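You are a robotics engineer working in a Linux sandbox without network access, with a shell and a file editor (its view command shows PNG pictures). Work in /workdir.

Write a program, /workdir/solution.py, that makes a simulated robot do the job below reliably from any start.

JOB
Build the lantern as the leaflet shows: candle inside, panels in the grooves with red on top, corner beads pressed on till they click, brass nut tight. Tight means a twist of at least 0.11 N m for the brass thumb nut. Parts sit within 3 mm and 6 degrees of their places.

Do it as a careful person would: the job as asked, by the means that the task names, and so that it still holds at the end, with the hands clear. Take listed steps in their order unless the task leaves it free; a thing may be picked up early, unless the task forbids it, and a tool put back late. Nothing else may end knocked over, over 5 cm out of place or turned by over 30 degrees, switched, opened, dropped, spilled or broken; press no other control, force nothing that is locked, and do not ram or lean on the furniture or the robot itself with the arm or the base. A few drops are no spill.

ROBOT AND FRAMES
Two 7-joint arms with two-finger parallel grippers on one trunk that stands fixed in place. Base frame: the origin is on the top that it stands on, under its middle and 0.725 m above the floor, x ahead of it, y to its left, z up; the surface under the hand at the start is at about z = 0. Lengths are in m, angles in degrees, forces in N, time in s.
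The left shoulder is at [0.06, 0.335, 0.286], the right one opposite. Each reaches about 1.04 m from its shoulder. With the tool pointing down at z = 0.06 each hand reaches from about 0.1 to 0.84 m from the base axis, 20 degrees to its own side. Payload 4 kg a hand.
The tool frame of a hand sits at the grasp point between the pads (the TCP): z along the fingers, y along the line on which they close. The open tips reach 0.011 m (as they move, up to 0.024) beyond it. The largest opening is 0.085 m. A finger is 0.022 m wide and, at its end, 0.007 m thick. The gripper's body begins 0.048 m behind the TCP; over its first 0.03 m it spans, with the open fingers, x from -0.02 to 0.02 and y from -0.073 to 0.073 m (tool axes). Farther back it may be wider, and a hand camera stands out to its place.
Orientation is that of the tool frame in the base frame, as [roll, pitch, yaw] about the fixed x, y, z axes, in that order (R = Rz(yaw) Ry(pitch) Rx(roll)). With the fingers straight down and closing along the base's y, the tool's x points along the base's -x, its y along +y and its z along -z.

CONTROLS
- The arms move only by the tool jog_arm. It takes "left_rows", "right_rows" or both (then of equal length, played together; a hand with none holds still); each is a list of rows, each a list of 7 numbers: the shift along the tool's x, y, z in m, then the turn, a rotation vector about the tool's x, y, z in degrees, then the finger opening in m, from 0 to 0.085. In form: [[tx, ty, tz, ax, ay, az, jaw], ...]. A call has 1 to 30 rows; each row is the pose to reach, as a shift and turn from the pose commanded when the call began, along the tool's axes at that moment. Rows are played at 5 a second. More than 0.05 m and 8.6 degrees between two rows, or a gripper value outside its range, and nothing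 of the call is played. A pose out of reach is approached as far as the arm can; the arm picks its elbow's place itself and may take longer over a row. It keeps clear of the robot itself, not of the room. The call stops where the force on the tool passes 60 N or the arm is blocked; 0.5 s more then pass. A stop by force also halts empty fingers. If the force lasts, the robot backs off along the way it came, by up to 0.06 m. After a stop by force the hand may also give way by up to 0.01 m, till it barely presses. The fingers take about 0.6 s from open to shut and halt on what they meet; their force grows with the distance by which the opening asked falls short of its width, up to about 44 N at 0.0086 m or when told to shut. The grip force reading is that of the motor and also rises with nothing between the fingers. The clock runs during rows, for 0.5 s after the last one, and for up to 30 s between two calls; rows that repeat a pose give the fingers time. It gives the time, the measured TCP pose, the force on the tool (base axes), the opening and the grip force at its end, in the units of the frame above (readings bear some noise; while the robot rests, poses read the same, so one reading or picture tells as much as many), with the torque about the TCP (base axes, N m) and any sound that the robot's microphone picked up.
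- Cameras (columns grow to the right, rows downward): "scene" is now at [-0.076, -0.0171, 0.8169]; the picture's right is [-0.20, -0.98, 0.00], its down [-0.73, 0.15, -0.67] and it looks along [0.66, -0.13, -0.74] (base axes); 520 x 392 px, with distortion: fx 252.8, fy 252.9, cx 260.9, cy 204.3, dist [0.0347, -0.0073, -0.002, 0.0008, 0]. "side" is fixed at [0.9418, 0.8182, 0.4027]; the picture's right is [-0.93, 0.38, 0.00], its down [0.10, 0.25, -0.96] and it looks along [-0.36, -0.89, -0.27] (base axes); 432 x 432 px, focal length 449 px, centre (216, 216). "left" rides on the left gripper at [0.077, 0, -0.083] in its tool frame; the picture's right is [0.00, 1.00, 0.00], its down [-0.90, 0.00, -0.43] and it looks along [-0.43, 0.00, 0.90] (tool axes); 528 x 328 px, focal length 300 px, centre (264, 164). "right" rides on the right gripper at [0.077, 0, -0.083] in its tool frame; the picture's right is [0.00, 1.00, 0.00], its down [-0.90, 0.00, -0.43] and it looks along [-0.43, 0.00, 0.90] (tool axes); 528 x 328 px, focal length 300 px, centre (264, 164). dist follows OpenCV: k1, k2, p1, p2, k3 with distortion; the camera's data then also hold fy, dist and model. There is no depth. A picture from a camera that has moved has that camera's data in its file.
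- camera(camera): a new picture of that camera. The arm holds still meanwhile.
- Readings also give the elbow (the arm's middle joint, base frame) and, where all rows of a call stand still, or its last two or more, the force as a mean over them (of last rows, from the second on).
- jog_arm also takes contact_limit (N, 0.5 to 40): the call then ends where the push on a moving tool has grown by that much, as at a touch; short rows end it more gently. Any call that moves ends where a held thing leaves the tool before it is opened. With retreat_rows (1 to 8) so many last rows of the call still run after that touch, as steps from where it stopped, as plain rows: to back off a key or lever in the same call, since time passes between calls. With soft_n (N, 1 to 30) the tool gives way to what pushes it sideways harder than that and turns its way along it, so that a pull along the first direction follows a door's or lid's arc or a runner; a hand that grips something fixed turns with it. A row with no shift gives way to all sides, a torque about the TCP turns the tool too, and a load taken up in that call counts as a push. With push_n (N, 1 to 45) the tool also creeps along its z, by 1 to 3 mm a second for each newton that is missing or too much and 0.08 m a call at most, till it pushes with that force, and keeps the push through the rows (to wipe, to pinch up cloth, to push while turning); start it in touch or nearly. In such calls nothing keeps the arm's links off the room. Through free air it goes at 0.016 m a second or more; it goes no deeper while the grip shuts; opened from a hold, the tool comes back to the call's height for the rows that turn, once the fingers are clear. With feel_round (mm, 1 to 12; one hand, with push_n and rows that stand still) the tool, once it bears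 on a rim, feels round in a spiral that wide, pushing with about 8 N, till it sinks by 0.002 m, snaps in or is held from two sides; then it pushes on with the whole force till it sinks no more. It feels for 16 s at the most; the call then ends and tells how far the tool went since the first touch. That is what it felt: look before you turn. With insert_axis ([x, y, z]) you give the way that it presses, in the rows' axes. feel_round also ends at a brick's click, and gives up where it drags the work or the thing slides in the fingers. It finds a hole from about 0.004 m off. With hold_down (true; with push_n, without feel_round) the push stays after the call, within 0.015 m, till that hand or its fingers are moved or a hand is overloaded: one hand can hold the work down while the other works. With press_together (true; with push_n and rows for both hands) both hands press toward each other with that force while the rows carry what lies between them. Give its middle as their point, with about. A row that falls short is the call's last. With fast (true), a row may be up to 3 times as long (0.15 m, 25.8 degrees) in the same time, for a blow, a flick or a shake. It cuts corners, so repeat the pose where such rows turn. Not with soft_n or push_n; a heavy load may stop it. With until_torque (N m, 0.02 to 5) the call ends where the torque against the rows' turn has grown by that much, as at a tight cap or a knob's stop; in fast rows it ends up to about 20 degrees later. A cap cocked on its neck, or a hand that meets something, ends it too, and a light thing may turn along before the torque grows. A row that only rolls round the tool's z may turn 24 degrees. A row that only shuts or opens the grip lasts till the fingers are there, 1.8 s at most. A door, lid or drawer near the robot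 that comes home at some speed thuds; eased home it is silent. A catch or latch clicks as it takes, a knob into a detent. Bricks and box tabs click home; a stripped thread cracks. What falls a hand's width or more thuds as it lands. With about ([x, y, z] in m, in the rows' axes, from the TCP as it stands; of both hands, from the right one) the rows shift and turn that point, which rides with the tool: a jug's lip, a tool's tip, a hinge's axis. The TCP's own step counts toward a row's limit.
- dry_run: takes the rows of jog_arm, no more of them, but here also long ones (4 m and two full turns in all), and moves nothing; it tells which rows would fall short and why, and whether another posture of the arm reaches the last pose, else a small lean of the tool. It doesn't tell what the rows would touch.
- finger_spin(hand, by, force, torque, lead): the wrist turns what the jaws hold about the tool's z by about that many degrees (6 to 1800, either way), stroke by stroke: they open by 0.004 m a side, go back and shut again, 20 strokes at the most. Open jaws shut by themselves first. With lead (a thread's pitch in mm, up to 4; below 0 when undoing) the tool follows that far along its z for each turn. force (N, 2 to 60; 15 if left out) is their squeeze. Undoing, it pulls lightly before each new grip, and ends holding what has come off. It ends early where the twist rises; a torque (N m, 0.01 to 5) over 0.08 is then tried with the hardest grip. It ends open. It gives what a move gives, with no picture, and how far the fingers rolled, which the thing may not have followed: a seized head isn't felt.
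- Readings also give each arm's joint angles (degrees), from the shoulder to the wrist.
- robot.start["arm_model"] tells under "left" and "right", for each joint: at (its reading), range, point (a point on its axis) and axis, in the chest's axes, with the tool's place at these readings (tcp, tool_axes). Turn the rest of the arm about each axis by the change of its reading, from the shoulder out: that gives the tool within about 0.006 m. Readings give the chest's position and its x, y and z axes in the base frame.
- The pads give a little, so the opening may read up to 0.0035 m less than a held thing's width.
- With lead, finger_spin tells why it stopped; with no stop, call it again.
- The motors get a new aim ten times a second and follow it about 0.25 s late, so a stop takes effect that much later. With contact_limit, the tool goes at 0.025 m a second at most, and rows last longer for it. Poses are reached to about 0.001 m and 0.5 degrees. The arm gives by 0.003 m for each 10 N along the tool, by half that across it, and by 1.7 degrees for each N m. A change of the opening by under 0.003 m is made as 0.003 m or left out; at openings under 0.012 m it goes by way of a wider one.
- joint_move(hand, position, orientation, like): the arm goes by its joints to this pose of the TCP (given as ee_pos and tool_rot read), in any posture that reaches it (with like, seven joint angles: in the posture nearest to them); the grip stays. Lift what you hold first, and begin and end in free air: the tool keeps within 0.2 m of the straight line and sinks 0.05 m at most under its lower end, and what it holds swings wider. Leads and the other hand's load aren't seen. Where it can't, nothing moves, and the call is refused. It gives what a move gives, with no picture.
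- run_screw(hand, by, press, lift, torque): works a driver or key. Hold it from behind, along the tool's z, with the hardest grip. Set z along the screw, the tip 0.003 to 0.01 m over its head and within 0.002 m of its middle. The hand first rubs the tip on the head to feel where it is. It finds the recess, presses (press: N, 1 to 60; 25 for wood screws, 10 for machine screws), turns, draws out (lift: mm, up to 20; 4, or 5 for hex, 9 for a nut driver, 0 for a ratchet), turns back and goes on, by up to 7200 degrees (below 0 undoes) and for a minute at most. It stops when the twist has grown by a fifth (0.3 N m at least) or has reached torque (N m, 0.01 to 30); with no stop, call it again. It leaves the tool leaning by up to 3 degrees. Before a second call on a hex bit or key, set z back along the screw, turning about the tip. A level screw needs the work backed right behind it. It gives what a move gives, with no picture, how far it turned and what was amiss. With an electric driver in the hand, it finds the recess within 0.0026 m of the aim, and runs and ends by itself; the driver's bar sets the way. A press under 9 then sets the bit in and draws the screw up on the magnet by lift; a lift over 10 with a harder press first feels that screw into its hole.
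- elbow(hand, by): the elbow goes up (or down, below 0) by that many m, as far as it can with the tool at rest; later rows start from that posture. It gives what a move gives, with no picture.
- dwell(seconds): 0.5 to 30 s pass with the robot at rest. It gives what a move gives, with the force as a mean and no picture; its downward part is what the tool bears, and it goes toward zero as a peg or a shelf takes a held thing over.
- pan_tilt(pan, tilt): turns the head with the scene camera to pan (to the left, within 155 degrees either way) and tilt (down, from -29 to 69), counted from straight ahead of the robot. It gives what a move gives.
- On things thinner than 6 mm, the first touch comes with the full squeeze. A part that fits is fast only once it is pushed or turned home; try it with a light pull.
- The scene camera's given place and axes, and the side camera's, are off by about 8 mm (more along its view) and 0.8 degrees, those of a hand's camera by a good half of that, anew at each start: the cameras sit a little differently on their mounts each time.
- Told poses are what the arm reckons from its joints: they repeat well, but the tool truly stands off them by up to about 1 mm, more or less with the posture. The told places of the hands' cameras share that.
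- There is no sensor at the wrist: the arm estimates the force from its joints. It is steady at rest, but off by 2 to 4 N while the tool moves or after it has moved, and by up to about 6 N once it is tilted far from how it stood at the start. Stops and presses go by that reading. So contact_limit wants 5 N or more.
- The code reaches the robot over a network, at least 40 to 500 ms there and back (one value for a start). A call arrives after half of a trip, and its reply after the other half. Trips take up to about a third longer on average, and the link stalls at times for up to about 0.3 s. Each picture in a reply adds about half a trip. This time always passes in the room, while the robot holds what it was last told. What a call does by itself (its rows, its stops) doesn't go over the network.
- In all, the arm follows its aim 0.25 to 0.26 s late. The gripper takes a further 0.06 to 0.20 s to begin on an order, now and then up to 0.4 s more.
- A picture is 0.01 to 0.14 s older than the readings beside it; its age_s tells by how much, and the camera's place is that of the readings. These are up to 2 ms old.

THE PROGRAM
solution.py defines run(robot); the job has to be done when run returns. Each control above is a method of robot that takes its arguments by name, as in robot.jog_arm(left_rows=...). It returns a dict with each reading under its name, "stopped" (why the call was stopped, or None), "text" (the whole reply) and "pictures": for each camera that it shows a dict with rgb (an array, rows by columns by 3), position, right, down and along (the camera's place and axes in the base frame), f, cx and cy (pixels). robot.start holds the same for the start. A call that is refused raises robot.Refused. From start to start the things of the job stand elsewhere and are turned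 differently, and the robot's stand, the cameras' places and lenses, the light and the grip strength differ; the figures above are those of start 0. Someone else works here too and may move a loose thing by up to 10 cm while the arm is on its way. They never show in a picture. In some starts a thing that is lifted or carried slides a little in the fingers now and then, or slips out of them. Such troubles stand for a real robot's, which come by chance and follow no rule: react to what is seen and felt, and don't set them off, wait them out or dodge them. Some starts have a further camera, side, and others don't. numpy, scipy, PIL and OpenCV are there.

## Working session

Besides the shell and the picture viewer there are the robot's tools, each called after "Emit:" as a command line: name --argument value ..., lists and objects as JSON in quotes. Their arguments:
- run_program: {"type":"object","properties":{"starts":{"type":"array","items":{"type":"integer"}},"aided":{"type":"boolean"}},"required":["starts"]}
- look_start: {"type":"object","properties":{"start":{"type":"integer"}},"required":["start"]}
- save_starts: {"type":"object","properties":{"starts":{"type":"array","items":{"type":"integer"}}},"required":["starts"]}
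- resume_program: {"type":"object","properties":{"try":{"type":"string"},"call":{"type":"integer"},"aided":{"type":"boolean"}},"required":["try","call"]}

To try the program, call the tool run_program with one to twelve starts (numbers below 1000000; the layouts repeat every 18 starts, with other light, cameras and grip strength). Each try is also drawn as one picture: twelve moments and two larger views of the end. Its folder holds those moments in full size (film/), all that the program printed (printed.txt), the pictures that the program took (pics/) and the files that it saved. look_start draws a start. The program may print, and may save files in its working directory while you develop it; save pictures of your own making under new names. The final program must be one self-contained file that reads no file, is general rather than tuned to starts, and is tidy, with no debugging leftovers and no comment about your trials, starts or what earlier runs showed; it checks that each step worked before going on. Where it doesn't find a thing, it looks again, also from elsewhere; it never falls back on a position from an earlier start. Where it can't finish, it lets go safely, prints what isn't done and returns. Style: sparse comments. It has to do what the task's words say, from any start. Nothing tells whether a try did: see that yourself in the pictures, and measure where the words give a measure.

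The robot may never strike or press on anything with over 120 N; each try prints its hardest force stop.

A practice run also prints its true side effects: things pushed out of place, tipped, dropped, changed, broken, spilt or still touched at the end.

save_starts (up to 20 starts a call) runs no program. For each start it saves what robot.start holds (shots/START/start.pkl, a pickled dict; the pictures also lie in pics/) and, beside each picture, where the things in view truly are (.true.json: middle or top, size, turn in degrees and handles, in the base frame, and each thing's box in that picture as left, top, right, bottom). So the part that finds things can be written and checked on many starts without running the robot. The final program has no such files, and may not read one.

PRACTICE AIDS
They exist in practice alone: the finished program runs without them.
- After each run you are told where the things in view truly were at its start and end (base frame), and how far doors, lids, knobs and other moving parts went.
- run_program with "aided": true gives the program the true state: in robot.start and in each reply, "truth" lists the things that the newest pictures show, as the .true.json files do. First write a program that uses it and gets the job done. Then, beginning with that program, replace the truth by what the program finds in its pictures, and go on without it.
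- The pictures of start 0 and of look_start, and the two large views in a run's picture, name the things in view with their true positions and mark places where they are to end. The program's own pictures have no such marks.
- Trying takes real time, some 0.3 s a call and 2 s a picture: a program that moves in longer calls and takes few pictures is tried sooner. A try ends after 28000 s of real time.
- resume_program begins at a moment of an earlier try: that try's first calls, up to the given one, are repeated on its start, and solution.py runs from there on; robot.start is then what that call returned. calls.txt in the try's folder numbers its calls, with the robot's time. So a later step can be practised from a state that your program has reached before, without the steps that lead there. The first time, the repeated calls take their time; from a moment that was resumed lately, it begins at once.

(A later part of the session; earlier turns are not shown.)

View /workdir/runs/002_start1/pics/000_side.png

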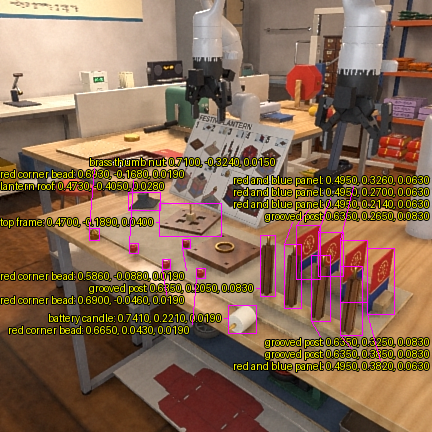

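```bash
cd /workdir; mkdir -p dev v; cat > dev/lst.py <<'E'
import json,glob,pickle,sys
for s in range(18):
    th={}
    for f in glob.glob(f'shots/{s}/pics/*.true.json'):
        for t in json.load(open(f))['things']:
            th[(t['name'],tuple(t['centre']))]=t
    st=pickle.load(open(f'shots/{s}/start.pkl','rb'))
    print('== start',s,list(st['pictures']),st['left_ee_pos'],st['right_ee_pos'],st['head pan, tilt'])
    for k in sorted(th):
        t=th[k]
        print('   ',t['name'],t['centre'],t['size'],t['yaw'],t['tilt'],t['foot_top_z'],{a:b for a,b in t.items() if a not in('name','centre','size','yaw','tilt','foot_top_z','box')} or '')
E
python3 dev/lst.py
```

```text
== start 0 ['scene', 'right', 'left', 'side'] [0.442, 0.1273, 0.3019] [0.4726, -0.2685, 0.2869] [-11.5, 48.0]
    battery candle [0.683, 0.057, 0.04] [0.038, 0.038, 0.061] -102.0 0 [0.009, 0.07] 
    brass thumb nut [0.602, -0.434, 0.024] [0.027, 0.027, 0.029] 44.0 0 [0.009, 0.038] 
    grooved post [0.635, 0.155, 0.083] [0.018, 0.018, 0.144] 90.0 0 [0.011, 0.155] 
    grooved post [0.635, 0.215, 0.083] [0.018, 0.018, 0.144] 90.0 0 [0.011, 0.155] 
    grooved post [0.635, 0.275, 0.083] [0.018, 0.018, 0.144] 90.0 0 [0.011, 0.155] 
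    grooved post [0.635, 0.335, 0.083] [0.018, 0.018, 0.144] 90.0 0 [0.011, 0.155] 
    lantern roof [0.509, -0.409, 0.029] [0.084, 0.084, 0.04] -48.0 0 [0.009, 0.049] 
    red and blue panel [0.495, 0.164, 0.063] [0.093, 0.003, 0.108] 180.0 1 [0.009, 0.117] 
    red and blue panel [0.495, 0.22, 0.063] [0.093, 0.003, 0.108] 180.0 1 [0.009, 0.117] 
    red and blue panel [0.495, 0.276, 0.063] [0.093, 0.003, 0.108] 180.0 1 [0.009, 0.117] 
    red and blue panel [0.495, 0.332, 0.063] [0.093, 0.003, 0.108] 180.0 1 [0.009, 0.117] 
    red corner bead [0.595, -0.215, 0.019] [0.02, 0.02, 0.02] 176.0 0 [0.009, 0.029] 
    red corner bead [0.61, -0.153, 0.019] [0.02, 0.02, 0.02] 95.0 0 [0.009, 0.029] 
    red corner bead [0.665, -0.106, 0.019] [0.02, 0.02, 0.02] 15.0 0 [0.009, 0.029] 
    red corner bead [0.71, -0.317, 0.01] [0.02, 0.02, 0.02] 100.0 0 [0.0, 0.02] 
    top frame [0.49, -0.22, 0.04] [0.136, 0.136, 0.061] 90.0 0 [0.009, 0.07] 
== start 1 ['scene', 'right', 'left', 'side'] [0.4722, 0.2705, 0.3092] [0.4347, -0.1495, 0.3175] [-6.0, 52.4]
    battery candle [0.741, 0.221, 0.019] [0.038, 0.038, 0.061] 94.0 90 [-0.004, 0.041] 
    brass thumb nut [0.71, -0.324, 0.015] [0.027, 0.027, 0.029] -103.0 0 [0.0, 0.029] 
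    grooved post [0.635, 0.205, 0.083] [0.018, 0.018, 0.144] 90.0 0 [0.011, 0.155] 
    grooved post [0.635, 0.265, 0.083] [0.018, 0.018, 0.144] 90.0 0 [0.011, 0.155] 
    grooved post [0.635, 0.325, 0.083] [0.018, 0.018, 0.144] 90.0 0 [0.011, 0.155] 
    grooved post [0.635, 0.385, 0.083] [0.018, 0.018, 0.144] 90.0 0 [0.011, 0.155] 
    lantern roof [0.473, -0.405, 0.028] [0.084, 0.084, 0.04] 35.0 8 [0.0, 0.056] 
    red and blue panel [0.495, 0.214, 0.063] [0.093, 0.003, 0.108] 180.0 1 [0.009, 0.117] 
    red and blue panel [0.495, 0.27, 0.063] [0.093, 0.003, 0.108] 180.0 1 [0.009, 0.117] 
    red and blue panel [0.495, 0.326, 0.063] [0.093, 0.003, 0.108] 180.0 1 [0.009, 0.117] 
    red and blue panel [0.495, 0.382, 0.063] [0.093, 0.003, 0.108] 180.0 1 [0.009, 0.117] 
    red corner bead [0.586, -0.088, 0.019] [0.02, 0.02, 0.02] -132.0 0 [0.009, 0.029] 
    red corner bead [0.665, 0.043, 0.019] [0.02, 0.02, 0.02] 17.0 0 [0.009, 0.029] 
    red corner bead [0.69, -0.046, 0.019] [0.02, 0.02, 0.02] 12.0 0 [0.009, 0.029] 
    red corner bead [0.693, -0.168, 0.019] [0.02, 0.02, 0.02] 10.0 0 [0.009, 0.029] 
    top frame [0.47, -0.189, 0.04] [0.136, 0.136, 0.061] 109.0 0 [0.009, 0.07] 
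== start 2 ['scene', 'right', 'left', 'side'] [0.3675, 0.0827, 0.3458] [0.47, -0.2728, 0.2674] [-5.8, 48.5]
    battery candle [0.512, 0.032, 0.04] [0.038, 0.038, 0.061] -126.0 0 [0.009, 0.07] 
    brass thumb nut [0.708, -0.409, 0.015] [0.027, 0.027, 0.029] -68.0 0 [0.0, 0.029] 
    grooved post [0.635, 0.105, 0.083] [0.018, 0.018, 0.144] 90.0 0 [0.011, 0.155] 
    grooved post [0.635, 0.165, 0.083] [0.018, 0.018, 0.144] 90.0 0 [0.011, 0.155] 
    grooved post [0.635, 0.225, 0.083] [0.018, 0.018, 0.144] 90.0 0 [0.011, 0.155] 
    grooved post [0.635, 0.285, 0.083] [0.018, 0.018, 0.144] 90.0 0 [0.011, 0.155] 
    lantern roof [0.472, -0.44, 0.029] [0.084, 0.084, 0.04] 75.0 0 [0.009, 0.049] 
    red and blue panel [0.495, 0.114, 0.063] [0.093, 0.003, 0.108] 180.0 1 [0.009, 0.117] 
    red and blue panel [0.495, 0.17, 0.063] [0.093, 0.003, 0.108] 180.0 1 [0.009, 0.117] 
    red and blue panel [0.495, 0.226, 0.063] [0.093, 0.003, 0.108] 180.0 1 [0.009, 0.117] 
    red and blue panel [0.495, 0.282, 0.063] [0.093, 0.003, 0.108] 180.0 1 [0.009, 0.117] 
    red corner bead [0.62, -0.474, 0.019] [0.02, 0.02, 0.02] -163.0 0 [0.009, 0.029] 
    red corner bead [0.646, -0.117, 0.019] [0.02, 0.02, 0.02] -125.0 0 [0.009, 0.029] 
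    red corner bead [0.665, -0.177, 0.019] [0.02, 0.02, 0.02] 160.0 0 [0.009, 0.029] 
    red corner bead [0.679, -0.341, 0.019] [0.02, 0.02, 0.02] -142.0 0 [0.009, 0.029] 
    top frame [0.501, -0.26, 0.04] [0.136, 0.136, 0.061] -92.0 0 [0.009, 0.07] 
== start 3 ['scene', 'right', 'left', 'side'] [0.4239, 0.1765, 0.2675] [0.4987, -0.2177, 0.3008] [2.2, 51.9]
    battery candle [0.573, 0.153, 0.04] [0.038, 0.038, 0.061] 142.0 0 [0.009, 0.07] 
    brass thumb nut [0.52, -0.383, 0.024] [0.027, 0.027, 0.029] 71.0 0 [0.009, 0.038] 
    grooved post [0.585, 0.205, 0.083] [0.018, 0.018, 0.144] 90.0 0 [0.011, 0.155] 
    grooved post [0.585, 0.265, 0.083] [0.018, 0.018, 0.144] 90.0 0 [0.011, 0.155] 
    grooved post [0.585, 0.325, 0.083] [0.018, 0.018, 0.144] 90.0 0 [0.011, 0.155] 
    grooved post [0.585, 0.385, 0.083] [0.018, 0.018, 0.144] 90.0 0 [0.011, 0.155] 
    lantern roof [0.424, -0.334, 0.029] [0.084, 0.084, 0.04] -134.0 0 [0.009, 0.049] 
    red and blue panel [0.445, 0.214, 0.063] [0.093, 0.003, 0.108] 180.0 1 [0.009, 0.117] 
    red and blue panel [0.445, 0.27, 0.063] [0.093, 0.003, 0.108] 180.0 1 [0.009, 0.117] 
    red and blue panel [0.445, 0.326, 0.063] [0.093, 0.003, 0.108] 180.0 1 [0.009, 0.117] 
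    red and blue panel [0.445, 0.382, 0.063] [0.093, 0.003, 0.108] 180.0 1 [0.009, 0.117] 
    red corner bead [0.563, -0.085, 0.019] [0.02, 0.02, 0.02] -114.0 0 [0.009, 0.029] 
    red corner bead [0.617, -0.392, 0.019] [0.02, 0.02, 0.02] -10.0 0 [0.009, 0.029] 
    red corner bead [0.623, -0.017, 0.019] [0.02, 0.02, 0.02] -48.0 0 [0.009, 0.029] 
    red corner bead [0.63, -0.307, 0.019] [0.02, 0.02, 0.02] 108.0 0 [0.009, 0.029] 
    top frame [0.436, -0.146, 0.04] [0.136, 0.136, 0.061] 5.0 0 [0.009, 0.07] 
== start 4 ['scene', 'right', 'left', 'side'] [0.4427, 0.126, 0.3079] [0.4345, -0.1502, 0.2939] [2.1, 51.3]
    battery candle [0.559, 0.158, 0.04] [0.038, 0.038, 0.061] -137.0 0 [0.009, 0.07] 
    brass thumb nut [0.539, -0.374, 0.024] [0.027, 0.027, 0.029] 164.0 0 [0.009, 0.038] 
    grooved post [0.635, 0.205, 0.083] [0.018, 0.018, 0.144] 90.0 0 [0.011, 0.155] 
    grooved post [0.635, 0.265, 0.083] [0.018, 0.018, 0.144] 90.0 0 [0.011, 0.155] 
    grooved post [0.635, 0.325, 0.083] [0.018, 0.018, 0.144] 90.0 0 [0.011, 0.155] 
    grooved post [0.635, 0.385, 0.083] [0.018, 0.018, 0.144] 90.0 0 [0.011, 0.155] 
    lantern roof [0.438, -0.359, 0.029] [0.084, 0.084, 0.04] -67.0 0 [0.009, 0.049] 
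    red and blue panel [0.495, 0.214, 0.063] [0.093, 0.003, 0.108] 180.0 1 [0.009, 0.117] 
    red and blue panel [0.495, 0.27, 0.063] [0.093, 0.003, 0.108] 180.0 1 [0.009, 0.117] 
    red and blue panel [0.495, 0.326, 0.063] [0.093, 0.003, 0.108] 180.0 1 [0.009, 0.117] 
    red and blue panel [0.495, 0.382, 0.063] [0.093, 0.003, 0.108] 180.0 1 [0.009, 0.117] 
    red corner bead [0.586, -0.272, 0.019] [0.02, 0.02, 0.02] -148.0 0 [0.009, 0.029] 
    red corner bead [0.606, -0.32, 0.019] [0.02, 0.02, 0.02] 105.0 0 [0.009, 0.029] 
    red corner bead [0.651, 0.069, 0.019] [0.02, 0.02, 0.02] 164.0 0 [0.009, 0.029] 
    red corner bead [0.71, -0.055, 0.01] [0.02, 0.02, 0.02] 10.0 0 [0.0, 0.02] 
    top frame [0.49, -0.17, 0.04] [0.136, 0.136, 0.061] 90.0 0 [0.009, 0.07] 
== start 5 ['scene', 'right', 'left', 'side'] [0.4241, 0.1775, 0.3203] [0.4365, -0.1432, 0.2992] [-0.6, 49.4]
    battery candle [0.544, 0.136, 0.04] [0.038, 0.038, 0.061] -72.0 0 [0.009, 0.07] 
    brass thumb nut [0.643, -0.264, 0.024] [0.027, 0.027, 0.029] -26.0 0 [0.009, 0.038] 
    grooved post [0.635, 0.205, 0.083] [0.018, 0.018, 0.144] 90.0 0 [0.011, 0.155] 
    grooved post [0.635, 0.265, 0.083] [0.018, 0.018, 0.144] 90.0 0 [0.011, 0.155] 
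    grooved post [0.635, 0.325, 0.083] [0.018, 0.018, 0.144] 90.0 0 [0.011, 0.155] 
    grooved post [0.635, 0.385, 0.083] [0.018, 0.018, 0.144] 90.0 0 [0.011, 0.155] 
    lantern roof [0.457, -0.386, 0.029] [0.084, 0.084, 0.04] -175.0 0 [0.009, 0.049] 
    red and blue panel [0.495, 0.214, 0.063] [0.093, 0.003, 0.108] 180.0 1 [0.009, 0.117] 
    red and blue panel [0.495, 0.27, 0.063] [0.093, 0.003, 0.108] 180.0 1 [0.009, 0.117] 
    red and blue panel [0.495, 0.326, 0.063] [0.093, 0.003, 0.108] 180.0 1 [0.009, 0.117] 
    red and blue panel [0.495, 0.382, 0.063] [0.093, 0.003, 0.108] 180.0 1 [0.009, 0.117] 
    red corner bead [0.607, -0.141, 0.019] [0.02, 0.02, 0.02] -61.0 0 [0.009, 0.029] 
    red corner bead [0.655, 0.006, 0.019] [0.02, 0.02, 0.02] -15.0 0 [0.009, 0.029] 
    red corner bead [0.706, -0.172, 0.01] [0.02, 0.02, 0.02] 163.0 0 [0.0, 0.02] 
    red corner bead [0.717, -0.261, 0.01] [0.02, 0.02, 0.02] 22.0 134 [-0.005, 0.026] 
    top frame [0.49, -0.17, 0.04] [0.136, 0.136, 0.061] 90.0 0 [0.009, 0.07] 
== start 6 ['scene', 'right', 'left', 'side'] [0.4465, 0.1062, 0.3146] [0.5167, -0.2601, 0.2636] [-6.9, 50.8]
    battery candle [0.581, 0.047, 0.04] [0.038, 0.038, 0.061] -37.0 0 [0.009, 0.07] 
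    brass thumb nut [0.592, -0.338, 0.024] [0.027, 0.027, 0.029] -167.0 0 [0.009, 0.038] 
    grooved post [0.635, 0.105, 0.083] [0.018, 0.018, 0.144] 90.0 0 [0.011, 0.155] 
    grooved post [0.635, 0.165, 0.083] [0.018, 0.018, 0.144] 90.0 0 [0.011, 0.155] 
    grooved post [0.635, 0.225, 0.083] [0.018, 0.018, 0.144] 90.0 0 [0.011, 0.155] 
    grooved post [0.635, 0.285, 0.083] [0.018, 0.018, 0.144] 90.0 0 [0.011, 0.155] 
    lantern roof [0.496, -0.464, 0.029] [0.084, 0.084, 0.04] -143.0 0 [0.009, 0.049] 
    red and blue panel [0.495, 0.114, 0.063] [0.093, 0.003, 0.108] 180.0 1 [0.009, 0.117] 
    red and blue panel [0.495, 0.17, 0.063] [0.093, 0.003, 0.108] 180.0 1 [0.009, 0.117] 
    red and blue panel [0.495, 0.226, 0.063] [0.093, 0.003, 0.108] 180.0 1 [0.009, 0.117] 
    red and blue panel [0.495, 0.282, 0.063] [0.093, 0.003, 0.108] 180.0 1 [0.009, 0.117] 
    red corner bead [0.587, -0.268, 0.019] [0.02, 0.02, 0.02] -161.0 0 [0.009, 0.029] 
    red corner bead [0.613, -0.451, 0.019] [0.02, 0.02, 0.02] 144.0 0 [0.009, 0.029] 
    red corner bead [0.617, -0.204, 0.019] [0.02, 0.02, 0.02] -37.0 0 [0.009, 0.029] 
    red corner bead [0.675, -0.396, 0.019] [0.02, 0.02, 0.02] -34.0 0 [0.009, 0.029] 
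    top frame [0.49, -0.27, 0.04] [0.136, 0.136, 0.061] 90.0 0 [0.009, 0.07] 
== start 7 ['scene', 'right', 'left', 'side'] [0.4119, 0.204, 0.3207] [0.4473, -0.1071, 0.2602] [-1.2, 51.1]
    battery candle [0.585, 0.225, 0.04] [0.038, 0.038, 0.061] 35.0 0 [0.009, 0.07] 
    brass thumb nut [0.709, -0.207, 0.015] [0.027, 0.027, 0.029] -157.0 0 [0.0, 0.029] 
    grooved post [0.635, 0.205, 0.083] [0.018, 0.018, 0.144] 90.0 0 [0.011, 0.155] 
    grooved post [0.635, 0.265, 0.083] [0.018, 0.018, 0.144] 90.0 0 [0.011, 0.155] 
    grooved post [0.635, 0.325, 0.083] [0.018, 0.018, 0.144] 90.0 0 [0.011, 0.155] 
    grooved post [0.635, 0.385, 0.083] [0.018, 0.018, 0.144] 90.0 0 [0.011, 0.155] 
    lantern roof [0.486, -0.356, 0.029] [0.084, 0.084, 0.04] 78.0 0 [0.009, 0.049] 
    red and blue panel [0.495, 0.214, 0.063] [0.093, 0.003, 0.108] 180.0 1 [0.009, 0.117] 
    red and blue panel [0.495, 0.27, 0.063] [0.093, 0.003, 0.108] 180.0 1 [0.009, 0.117] 
    red and blue panel [0.495, 0.326, 0.063] [0.093, 0.003, 0.108] 180.0 1 [0.009, 0.117] 
    red and blue panel [0.495, 0.382, 0.063] [0.093, 0.003, 0.108] 180.0 1 [0.009, 0.117] 
    red corner bead [0.634, -0.179, 0.019] [0.02, 0.02, 0.02] 161.0 0 [0.009, 0.029] 
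    red corner bead [0.645, -0.069, 0.019] [0.02, 0.02, 0.02] -117.0 0 [0.009, 0.029] 
    red corner bead [0.709, -0.158, 0.01] [0.02, 0.02, 0.02] -16.0 0 [0.0, 0.02] 
    red corner bead [0.711, -0.383, 0.01] [0.02, 0.02, 0.02] -57.0 0 [0.0, 0.02] 
    top frame [0.487, -0.185, 0.04] [0.136, 0.136, 0.061] -173.0 0 [0.009, 0.07] 
== start 8 ['scene', 'right', 'left', 'side'] [0.4387, 0.1373, 0.3066] [0.4844, -0.247, 0.3062] [-6.9, 50.1]
    battery candle [0.516, 0.057, 0.04] [0.038, 0.038, 0.061] 44.0 0 [0.009, 0.07] 
    brass thumb nut [0.678, -0.279, 0.024] [0.027, 0.027, 0.029] -153.0 0 [0.009, 0.038] 
    grooved post [0.635, 0.105, 0.083] [0.018, 0.018, 0.144] 90.0 0 [0.011, 0.155] 
    grooved post [0.635, 0.165, 0.083] [0.018, 0.018, 0.144] 90.0 0 [0.011, 0.155] 
    grooved post [0.635, 0.225, 0.083] [0.018, 0.018, 0.144] 90.0 0 [0.011, 0.155] 
    grooved post [0.635, 0.285, 0.083] [0.018, 0.018, 0.144] 90.0 0 [0.011, 0.155] 
    lantern roof [0.439, -0.492, 0.029] [0.084, 0.084, 0.04] -18.0 0 [0.009, 0.049] 
    red and blue panel [0.495, 0.114, 0.063] [0.093, 0.003, 0.108] 180.0 1 [0.009, 0.117] 
    red and blue panel [0.495, 0.17, 0.063] [0.093, 0.003, 0.108] 180.0 1 [0.009, 0.117] 
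    red and blue panel [0.495, 0.226, 0.063] [0.093, 0.003, 0.108] 180.0 1 [0.009, 0.117] 
    red and blue panel [0.495, 0.282, 0.063] [0.093, 0.003, 0.108] 180.0 1 [0.009, 0.117] 
    red corner bead [0.584, -0.234, 0.019] [0.02, 0.02, 0.02] 165.0 0 [0.009, 0.029] 
    red corner bead [0.652, -0.395, 0.019] [0.02, 0.02, 0.02] 59.0 0 [0.009, 0.029] 
    red corner bead [0.659, -0.094, 0.019] [0.02, 0.02, 0.02] 176.0 0 [0.009, 0.029] 
    red corner bead [0.669, -0.196, 0.019] [0.02, 0.02, 0.02] -89.0 0 [0.009, 0.029] 
    top frame [0.476, -0.329, 0.04] [0.136, 0.136, 0.061] 2.0 0 [0.009, 0.07] 
== start 9 ['scene', 'right', 'left', 'side'] [0.4803, 0.4032, 0.325] [0.3717, -0.0581, 0.3202] [17.1, 50.3]
    battery candle [0.699, 0.218, 0.019] [0.038, 0.038, 0.061] -95.0 90 [-0.008, 0.045] 
    brass thumb nut [0.632, -0.017, 0.024] [0.027, 0.027, 0.029] 78.0 0 [0.009, 0.038] 
    grooved post [0.585, 0.355, 0.083] [0.018, 0.018, 0.144] 90.0 0 [0.011, 0.155] 
    grooved post [0.585, 0.415, 0.083] [0.018, 0.018, 0.144] 90.0 0 [0.011, 0.155] 
    grooved post [0.585, 0.475, 0.083] [0.018, 0.018, 0.144] 90.0 0 [0.011, 0.155] 
    grooved post [0.585, 0.535, 0.083] [0.018, 0.018, 0.144] 90.0 0 [0.011, 0.155] 
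    lantern roof [0.415, -0.122, 0.029] [0.084, 0.084, 0.04] 162.0 0 [0.009, 0.049] 
    red and blue panel [0.445, 0.364, 0.063] [0.093, 0.003, 0.108] 180.0 1 [0.009, 0.117] 
    red and blue panel [0.445, 0.42, 0.063] [0.093, 0.003, 0.108] 180.0 1 [0.009, 0.117] 
    red and blue panel [0.445, 0.476, 0.063] [0.093, 0.003, 0.108] 180.0 1 [0.009, 0.117] 
    red and blue panel [0.445, 0.532, 0.063] [0.093, 0.003, 0.108] 180.0 1 [0.009, 0.117] 
    red corner bead [0.59, 0.015, 0.019] [0.02, 0.02, 0.02] 90.0 0 [0.009, 0.029] 
    red corner bead [0.61, -0.222, 0.019] [0.02, 0.02, 0.02] -69.0 0 [0.009, 0.029] 
    red corner bead [0.616, -0.185, 0.019] [0.02, 0.02, 0.02] -99.0 0 [0.009, 0.029] 
    red corner bead [0.66, 0.119, 0.01] [0.02, 0.02, 0.02] 60.0 0 [0.0, 0.02] 
    top frame [0.33, 0.26, 0.038] [0.136, 0.136, 0.061] -73.0 5 [0.0, 0.075] 
== start 10 ['scene', 'right', 'left', 'side'] [0.4277, 0.1691, 0.2917] [0.4924, -0.2302, 0.2679] [5.9, 49.1]
    battery candle [0.656, -0.103, 0.04] [0.038, 0.038, 0.061] 113.0 0 [0.009, 0.07] 
    brass thumb nut [0.577, -0.276, 0.024] [0.027, 0.027, 0.029] 8.0 0 [0.009, 0.038] 
    grooved post [0.635, 0.205, 0.083] [0.018, 0.018, 0.144] 90.0 0 [0.011, 0.155] 
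    grooved post [0.635, 0.265, 0.083] [0.018, 0.018, 0.144] 90.0 0 [0.011, 0.155] 
    grooved post [0.635, 0.325, 0.083] [0.018, 0.018, 0.144] 90.0 0 [0.011, 0.155] 
    grooved post [0.635, 0.385, 0.083] [0.018, 0.018, 0.144] 90.0 0 [0.011, 0.155] 
    lantern roof [0.454, -0.366, 0.029] [0.084, 0.084, 0.04] -100.0 0 [0.009, 0.049] 
    red and blue panel [0.495, 0.214, 0.063] [0.093, 0.003, 0.108] 180.0 1 [0.009, 0.117] 
    red and blue panel [0.495, 0.27, 0.063] [0.093, 0.003, 0.108] 180.0 1 [0.009, 0.117] 
    red and blue panel [0.495, 0.326, 0.063] [0.093, 0.003, 0.108] 180.0 1 [0.009, 0.117] 
    red and blue panel [0.495, 0.382, 0.063] [0.093, 0.003, 0.108] 180.0 1 [0.009, 0.117] 
    red corner bead [0.602, -0.125, 0.019] [0.02, 0.02, 0.02] -160.0 0 [0.009, 0.029] 
    red corner bead [0.638, -0.205, 0.019] [0.02, 0.02, 0.02] 48.0 0 [0.009, 0.029] 
    red corner bead [0.657, 0.06, 0.019] [0.02, 0.02, 0.02] -162.0 0 [0.009, 0.029] 
    red corner bead [0.691, -0.277, 0.019] [0.02, 0.02, 0.02] 162.0 0 [0.009, 0.029] 
    top frame [0.49, -0.17, 0.04] [0.136, 0.136, 0.061] 90.0 0 [0.009, 0.07] 
== start 11 ['scene', 'right', 'left', 'side'] [0.4133, 0.2008, 0.2935] [0.4353, -0.1477, 0.3331] [-2.2, 47.2]
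    battery candle [0.549, 0.175, 0.04] [0.038, 0.038, 0.061] 76.0 0 [0.009, 0.07] 
    brass thumb nut [0.745, -0.422, 0.011] [0.027, 0.027, 0.029] 179.0 131 [-0.01, 0.033] 
    grooved post [0.635, 0.205, 0.083] [0.018, 0.018, 0.144] 90.0 0 [0.011, 0.155] 
    grooved post [0.635, 0.265, 0.083] [0.018, 0.018, 0.144] 90.0 0 [0.011, 0.155] 
    grooved post [0.635, 0.325, 0.083] [0.018, 0.018, 0.144] 90.0 0 [0.011, 0.155] 
    grooved post [0.635, 0.385, 0.083] [0.018, 0.018, 0.144] 90.0 0 [0.011, 0.155] 
    lantern roof [0.441, -0.313, 0.029] [0.084, 0.084, 0.04] -104.0 0 [0.009, 0.049] 
    red and blue panel [0.495, 0.214, 0.063] [0.093, 0.003, 0.108] 180.0 1 [0.009, 0.117] 
    red and blue panel [0.495, 0.27, 0.063] [0.093, 0.003, 0.108] 180.0 1 [0.009, 0.117] 
    red and blue panel [0.495, 0.326, 0.063] [0.093, 0.003, 0.108] 180.0 1 [0.009, 0.117] 
    red and blue panel [0.495, 0.382, 0.063] [0.093, 0.003, 0.108] 180.0 1 [0.009, 0.117] 
    red corner bead [0.553, -0.373, 0.019] [0.02, 0.02, 0.02] 25.0 0 [0.009, 0.029] 
    red corner bead [0.642, -0.081, 0.019] [0.02, 0.02, 0.02] 125.0 0 [0.009, 0.029] 
    red corner bead [0.672, -0.351, 0.019] [0.02, 0.02, 0.02] 89.0 0 [0.009, 0.029] 
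    red corner bead [0.711, -0.105, 0.01] [0.02, 0.02, 0.02] -36.0 0 [0.0, 0.02] 
    top frame [0.49, -0.17, 0.04] [0.136, 0.136, 0.061] 90.0 0 [0.009, 0.07] 
== start 12 ['scene', 'right', 'left', 'side'] [0.499, 0.2149, 0.2848] [0.4277, -0.1688, 0.3124] [-9.9, 43.0]
    battery candle [0.718, 0.011, 0.034] [0.038, 0.038, 0.061] 155.0 16 [-0.002, 0.07] 
    brass thumb nut [0.71, -0.142, 0.019] [0.027, 0.027, 0.029] 144.0 23 [-0.002, 0.039] 
    grooved post [0.635, 0.105, 0.083] [0.018, 0.018, 0.144] 90.0 0 [0.011, 0.155] 
    grooved post [0.635, 0.165, 0.083] [0.018, 0.018, 0.144] 90.0 0 [0.011, 0.155] 
    grooved post [0.635, 0.225, 0.083] [0.018, 0.018, 0.144] 90.0 0 [0.011, 0.155] 
    grooved post [0.635, 0.285, 0.083] [0.018, 0.018, 0.144] 90.0 0 [0.011, 0.155] 
    lantern roof [0.424, -0.495, 0.029] [0.084, 0.084, 0.04] -77.0 0 [0.009, 0.049] 
    red and blue panel [0.495, 0.114, 0.063] [0.093, 0.003, 0.108] 180.0 1 [0.009, 0.117] 
    red and blue panel [0.495, 0.17, 0.063] [0.093, 0.003, 0.108] 180.0 1 [0.009, 0.117] 
    red and blue panel [0.495, 0.226, 0.063] [0.093, 0.003, 0.108] 180.0 1 [0.009, 0.117] 
    red and blue panel [0.495, 0.282, 0.063] [0.093, 0.003, 0.108] 180.0 1 [0.009, 0.117] 
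    red corner bead [0.578, 0.033, 0.019] [0.02, 0.02, 0.02] -7.0 0 [0.009, 0.029] 
    red corner bead [0.6, -0.224, 0.019] [0.02, 0.02, 0.02] -90.0 0 [0.009, 0.029] 
    red corner bead [0.606, -0.393, 0.019] [0.02, 0.02, 0.02] -174.0 0 [0.009, 0.029] 
    red corner bead [0.68, -0.074, 0.019] [0.02, 0.02, 0.02] -74.0 0 [0.009, 0.029] 
    top frame [0.49, -0.27, 0.04] [0.136, 0.136, 0.061] 90.0 0 [0.009, 0.07] 
== start 13 ['scene', 'right', 'left', 'side'] [0.5106, 0.271, 0.2836] [0.4412, -0.1275, 0.3346] [-2.3, 50.5]
    battery candle [0.75, 0.109, 0.019] [0.038, 0.038, 0.061] 94.0 91 [-0.008, 0.045] 
    brass thumb nut [0.631, -0.376, 0.024] [0.027, 0.027, 0.029] -171.0 0 [0.009, 0.038] 
    grooved post [0.635, 0.205, 0.083] [0.018, 0.018, 0.144] 90.0 0 [0.011, 0.155] 
    grooved post [0.635, 0.265, 0.083] [0.018, 0.018, 0.144] 90.0 0 [0.011, 0.155] 
    grooved post [0.635, 0.325, 0.083] [0.018, 0.018, 0.144] 90.0 0 [0.011, 0.155] 
    grooved post [0.635, 0.385, 0.083] [0.018, 0.018, 0.144] 90.0 0 [0.011, 0.155] 
    lantern roof [0.497, -0.378, 0.029] [0.084, 0.084, 0.04] -4.0 0 [0.009, 0.049] 
    red and blue panel [0.495, 0.214, 0.063] [0.093, 0.003, 0.108] 180.0 1 [0.009, 0.117] 
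    red and blue panel [0.495, 0.27, 0.063] [0.093, 0.003, 0.108] 180.0 1 [0.009, 0.117] 
    red and blue panel [0.495, 0.326, 0.063] [0.093, 0.003, 0.108] 180.0 1 [0.009, 0.117] 
    red and blue panel [0.495, 0.382, 0.063] [0.093, 0.003, 0.108] 180.0 1 [0.009, 0.117] 
    red corner bead [0.556, -0.271, 0.019] [0.02, 0.02, 0.02] -30.0 0 [0.009, 0.029] 
    red corner bead [0.589, -0.191, 0.019] [0.02, 0.02, 0.02] -73.0 0 [0.009, 0.029] 
    red corner bead [0.64, -0.135, 0.019] [0.02, 0.02, 0.02] 90.0 0 [0.009, 0.029] 
    red corner bead [0.678, 0.049, 0.019] [0.02, 0.02, 0.02] 111.0 0 [0.009, 0.029] 
    top frame [0.49, -0.17, 0.04] [0.136, 0.136, 0.061] 90.0 0 [0.009, 0.07] 
== start 14 ['scene', 'right', 'left', 'side'] [0.3617, 0.1042, 0.3571] [0.4796, -0.2553, 0.2511] [-5.7, 40.6]
    battery candle [0.716, 0.09, 0.034] [0.038, 0.038, 0.061] -168.0 18 [-0.002, 0.07] 
    brass thumb nut [0.583, -0.305, 0.024] [0.027, 0.027, 0.029] 50.0 0 [0.009, 0.038] 
    grooved post [0.635, 0.155, 0.083] [0.018, 0.018, 0.144] 90.0 0 [0.011, 0.155] 
    grooved post [0.635, 0.215, 0.083] [0.018, 0.018, 0.144] 90.0 0 [0.011, 0.155] 
    grooved post [0.635, 0.275, 0.083] [0.018, 0.018, 0.144] 90.0 0 [0.011, 0.155] 
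    grooved post [0.635, 0.335, 0.083] [0.018, 0.018, 0.144] 90.0 0 [0.011, 0.155] 
    lantern roof [0.444, -0.434, 0.029] [0.084, 0.084, 0.04] -147.0 0 [0.009, 0.049] 
    red and blue panel [0.495, 0.164, 0.063] [0.093, 0.003, 0.108] 180.0 1 [0.009, 0.117] 
    red and blue panel [0.495, 0.22, 0.063] [0.093, 0.003, 0.108] 180.0 1 [0.009, 0.117] 
    red and blue panel [0.495, 0.276, 0.063] [0.093, 0.003, 0.108] 180.0 1 [0.009, 0.117] 
    red and blue panel [0.495, 0.332, 0.063] [0.093, 0.003, 0.108] 180.0 1 [0.009, 0.117] 
    red corner bead [0.572, -0.439, 0.019] [0.02, 0.02, 0.02] 161.0 0 [0.009, 0.029] 
    red corner bead [0.609, -0.224, 0.019] [0.02, 0.02, 0.02] -139.0 0 [0.009, 0.029] 
    red corner bead [0.651, -0.094, 0.019] [0.02, 0.02, 0.02] 4.0 0 [0.009, 0.029] 
    red corner bead [0.672, -0.17, 0.019] [0.02, 0.02, 0.02] 122.0 0 [0.009, 0.029] 
    top frame [0.472, -0.231, 0.04] [0.136, 0.136, 0.061] -85.0 0 [0.009, 0.07] 
== start 15 ['scene', 'right', 'left', 'side'] [0.4063, 0.2152, 0.2866] [0.4121, -0.2054, 0.3351] [3.0, 50.8]
    battery candle [0.748, 0.001, 0.019] [0.038, 0.038, 0.061] 83.0 90 [-0.004, 0.041] 
    brass thumb nut [0.685, -0.321, 0.024] [0.027, 0.027, 0.029] -165.0 0 [0.009, 0.038] 
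    grooved post [0.635, 0.205, 0.083] [0.018, 0.018, 0.144] 90.0 0 [0.011, 0.155] 
    grooved post [0.635, 0.265, 0.083] [0.018, 0.018, 0.144] 90.0 0 [0.011, 0.155] 
    grooved post [0.635, 0.325, 0.083] [0.018, 0.018, 0.144] 90.0 0 [0.011, 0.155] 
    grooved post [0.635, 0.385, 0.083] [0.018, 0.018, 0.144] 90.0 0 [0.011, 0.155] 
    lantern roof [0.438, -0.306, 0.029] [0.084, 0.084, 0.04] -92.0 0 [0.009, 0.049] 
    red and blue panel [0.495, 0.214, 0.063] [0.093, 0.003, 0.108] 180.0 1 [0.009, 0.117] 
    red and blue panel [0.495, 0.27, 0.063] [0.093, 0.003, 0.108] 180.0 1 [0.009, 0.117] 
    red and blue panel [0.495, 0.326, 0.063] [0.093, 0.003, 0.108] 180.0 1 [0.009, 0.117] 
    red and blue panel [0.495, 0.382, 0.063] [0.093, 0.003, 0.108] 180.0 1 [0.009, 0.117] 
    red corner bead [0.649, 0.033, 0.019] [0.02, 0.02, 0.02] -17.0 0 [0.009, 0.029] 
    red corner bead [0.671, -0.067, 0.019] [0.02, 0.02, 0.02] -61.0 0 [0.009, 0.029] 
    red corner bead [0.686, -0.276, 0.019] [0.02, 0.02, 0.02] 107.0 0 [0.009, 0.029] 
    red corner bead [0.706, -0.145, 0.01] [0.02, 0.02, 0.02] -67.0 0 [0.0, 0.02] 
    top frame [0.49, -0.17, 0.04] [0.136, 0.136, 0.061] 90.0 0 [0.009, 0.07] 
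== start 16 ['scene', 'right', 'left', 'side'] [0.4316, 0.1597, 0.3332] [0.4291, -0.1642, 0.306] [-10.3, 49.8]
    battery candle [0.658, -0.089, 0.04] [0.038, 0.038, 0.061] -165.0 0 [0.009, 0.07] 
    brass thumb nut [0.693, -0.182, 0.024] [0.027, 0.027, 0.029] 129.0 0 [0.009, 0.038] 
    grooved post [0.635, 0.205, 0.083] [0.018, 0.018, 0.144] 90.0 0 [0.011, 0.155] 
    grooved post [0.635, 0.265, 0.083] [0.018, 0.018, 0.144] 90.0 0 [0.011, 0.155] 
    grooved post [0.635, 0.325, 0.083] [0.018, 0.018, 0.144] 90.0 0 [0.011, 0.155] 
    grooved post [0.635, 0.385, 0.083] [0.018, 0.018, 0.144] 90.0 0 [0.011, 0.155] 
    lantern roof [0.447, -0.416, 0.027] [0.084, 0.084, 0.04] -152.0 7 [0.0, 0.053] 
    red and blue panel [0.495, 0.214, 0.063] [0.093, 0.003, 0.108] 180.0 1 [0.009, 0.117] 
    red and blue panel [0.495, 0.27, 0.063] [0.093, 0.003, 0.108] 180.0 1 [0.009, 0.117] 
    red and blue panel [0.495, 0.326, 0.063] [0.093, 0.003, 0.108] 180.0 1 [0.009, 0.117] 
    red and blue panel [0.495, 0.382, 0.063] [0.093, 0.003, 0.108] 180.0 1 [0.009, 0.117] 
    red corner bead [0.61, -0.384, 0.019] [0.02, 0.02, 0.02] -18.0 0 [0.009, 0.029] 
    red corner bead [0.618, -0.141, 0.019] [0.02, 0.02, 0.02] -172.0 0 [0.009, 0.029] 
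    red corner bead [0.654, 0.003, 0.019] [0.02, 0.02, 0.02] -114.0 0 [0.009, 0.029] 
    red corner bead [0.692, -0.349, 0.019] [0.02, 0.02, 0.02] 131.0 0 [0.009, 0.029] 
    top frame [0.478, -0.141, 0.04] [0.136, 0.136, 0.061] 1.0 0 [0.009, 0.07] 
== start 17 ['scene', 'right', 'left', 'side'] [0.4496, 0.0923, 0.2597] [0.2525, -0.61, 0.3433] [-4.2, 50.4]
    battery candle [0.686, -0.125, 0.04] [0.038, 0.038, 0.061] -39.0 0 [0.009, 0.07] 
    brass thumb nut [0.593, -0.335, 0.024] [0.027, 0.027, 0.029] -39.0 0 [0.009, 0.038] 
    grooved post [0.635, 0.105, 0.083] [0.018, 0.018, 0.144] 90.0 0 [0.011, 0.155] 
    grooved post [0.635, 0.165, 0.083] [0.018, 0.018, 0.144] 90.0 0 [0.011, 0.155] 
    grooved post [0.635, 0.225, 0.083] [0.018, 0.018, 0.144] 90.0 0 [0.011, 0.155] 
    grooved post [0.635, 0.285, 0.083] [0.018, 0.018, 0.144] 90.0 0 [0.011, 0.155] 
    lantern roof [0.464, -0.41, 0.029] [0.084, 0.084, 0.04] -10.0 0 [0.009, 0.049] 
    red and blue panel [0.495, 0.114, 0.063] [0.093, 0.003, 0.108] 180.0 1 [0.009, 0.117] 
    red and blue panel [0.495, 0.17, 0.063] [0.093, 0.003, 0.108] 180.0 1 [0.009, 0.117] 
    red and blue panel [0.495, 0.226, 0.063] [0.093, 0.003, 0.108] 180.0 1 [0.009, 0.117] 
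    red and blue panel [0.495, 0.282, 0.063] [0.093, 0.003, 0.108] 180.0 1 [0.009, 0.117] 
    red corner bead [0.566, -0.455, 0.019] [0.02, 0.02, 0.02] 107.0 0 [0.009, 0.029] 
    red corner bead [0.578, -0.38, 0.019] [0.02, 0.02, 0.02] 97.0 0 [0.009, 0.029] 
    red corner bead [0.587, -0.234, 0.019] [0.02, 0.02, 0.02] 107.0 0 [0.009, 0.029] 
    red corner bead [0.689, -0.423, 0.019] [0.02, 0.02, 0.02] -13.0 0 [0.009, 0.029] 
    top frame [0.49, -0.27, 0.04] [0.136, 0.136, 0.061] 90.0 0 [0.009, 0.07] 
```

```bash
cd /workdir; cat > dev/mont.py <<'E'
import sys,cv2,numpy as np
def mont(files,cols,out,scale=1,labels=None,crop=None):
    ims=[]
    for i,f in enumerate(files):
        im=cv2.imread(f) if isinstance(f,str) else f
        if crop: im=im[crop[1]:crop[3],crop[0]:crop[2]]
        im=cv2.resize(im,None,fx=scale,fy=scale,interpolation=cv2.INTER_CUBIC if scale>1 else cv2.INTER_AREA)
        cv2.putText(im,str(labels[i]) if labels else str(i),(5,18),0,0.6,(0,255,255),2)
        ims.append(im)
    h=max(i.shape[0] for i in ims);w=max(i.shape[1] for i in ims)
    rows=-(-len(ims)//cols)
    M=np.zeros((rows*h,cols*w,3),np.uint8)
    for i,im in enumerate(ims):
        M[i//cols*h:i//cols*h+im.shape[0],i%cols*w:i%cols*w+im.shape[1]]=im
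    cv2.imwrite(out,M)
E
cd dev; python3 -c "
from mont import *
import os
os.chdir('..')
mont([f'shots/{s}/pics/000_scene.png' for s in range(9)],3,'v/scene_a.png')
mont([f'shots/{s}/pics/000_scene.png' for s in range(9,18)],3,'v/scene_b.png',labels=range(9,18))
mont([f'shots/{s}/pics/000_side.png' for s in (0,1)],2,'v/side.png',scale=3,crop=(130,110,432,400))
"
```

```text
(no output)
```

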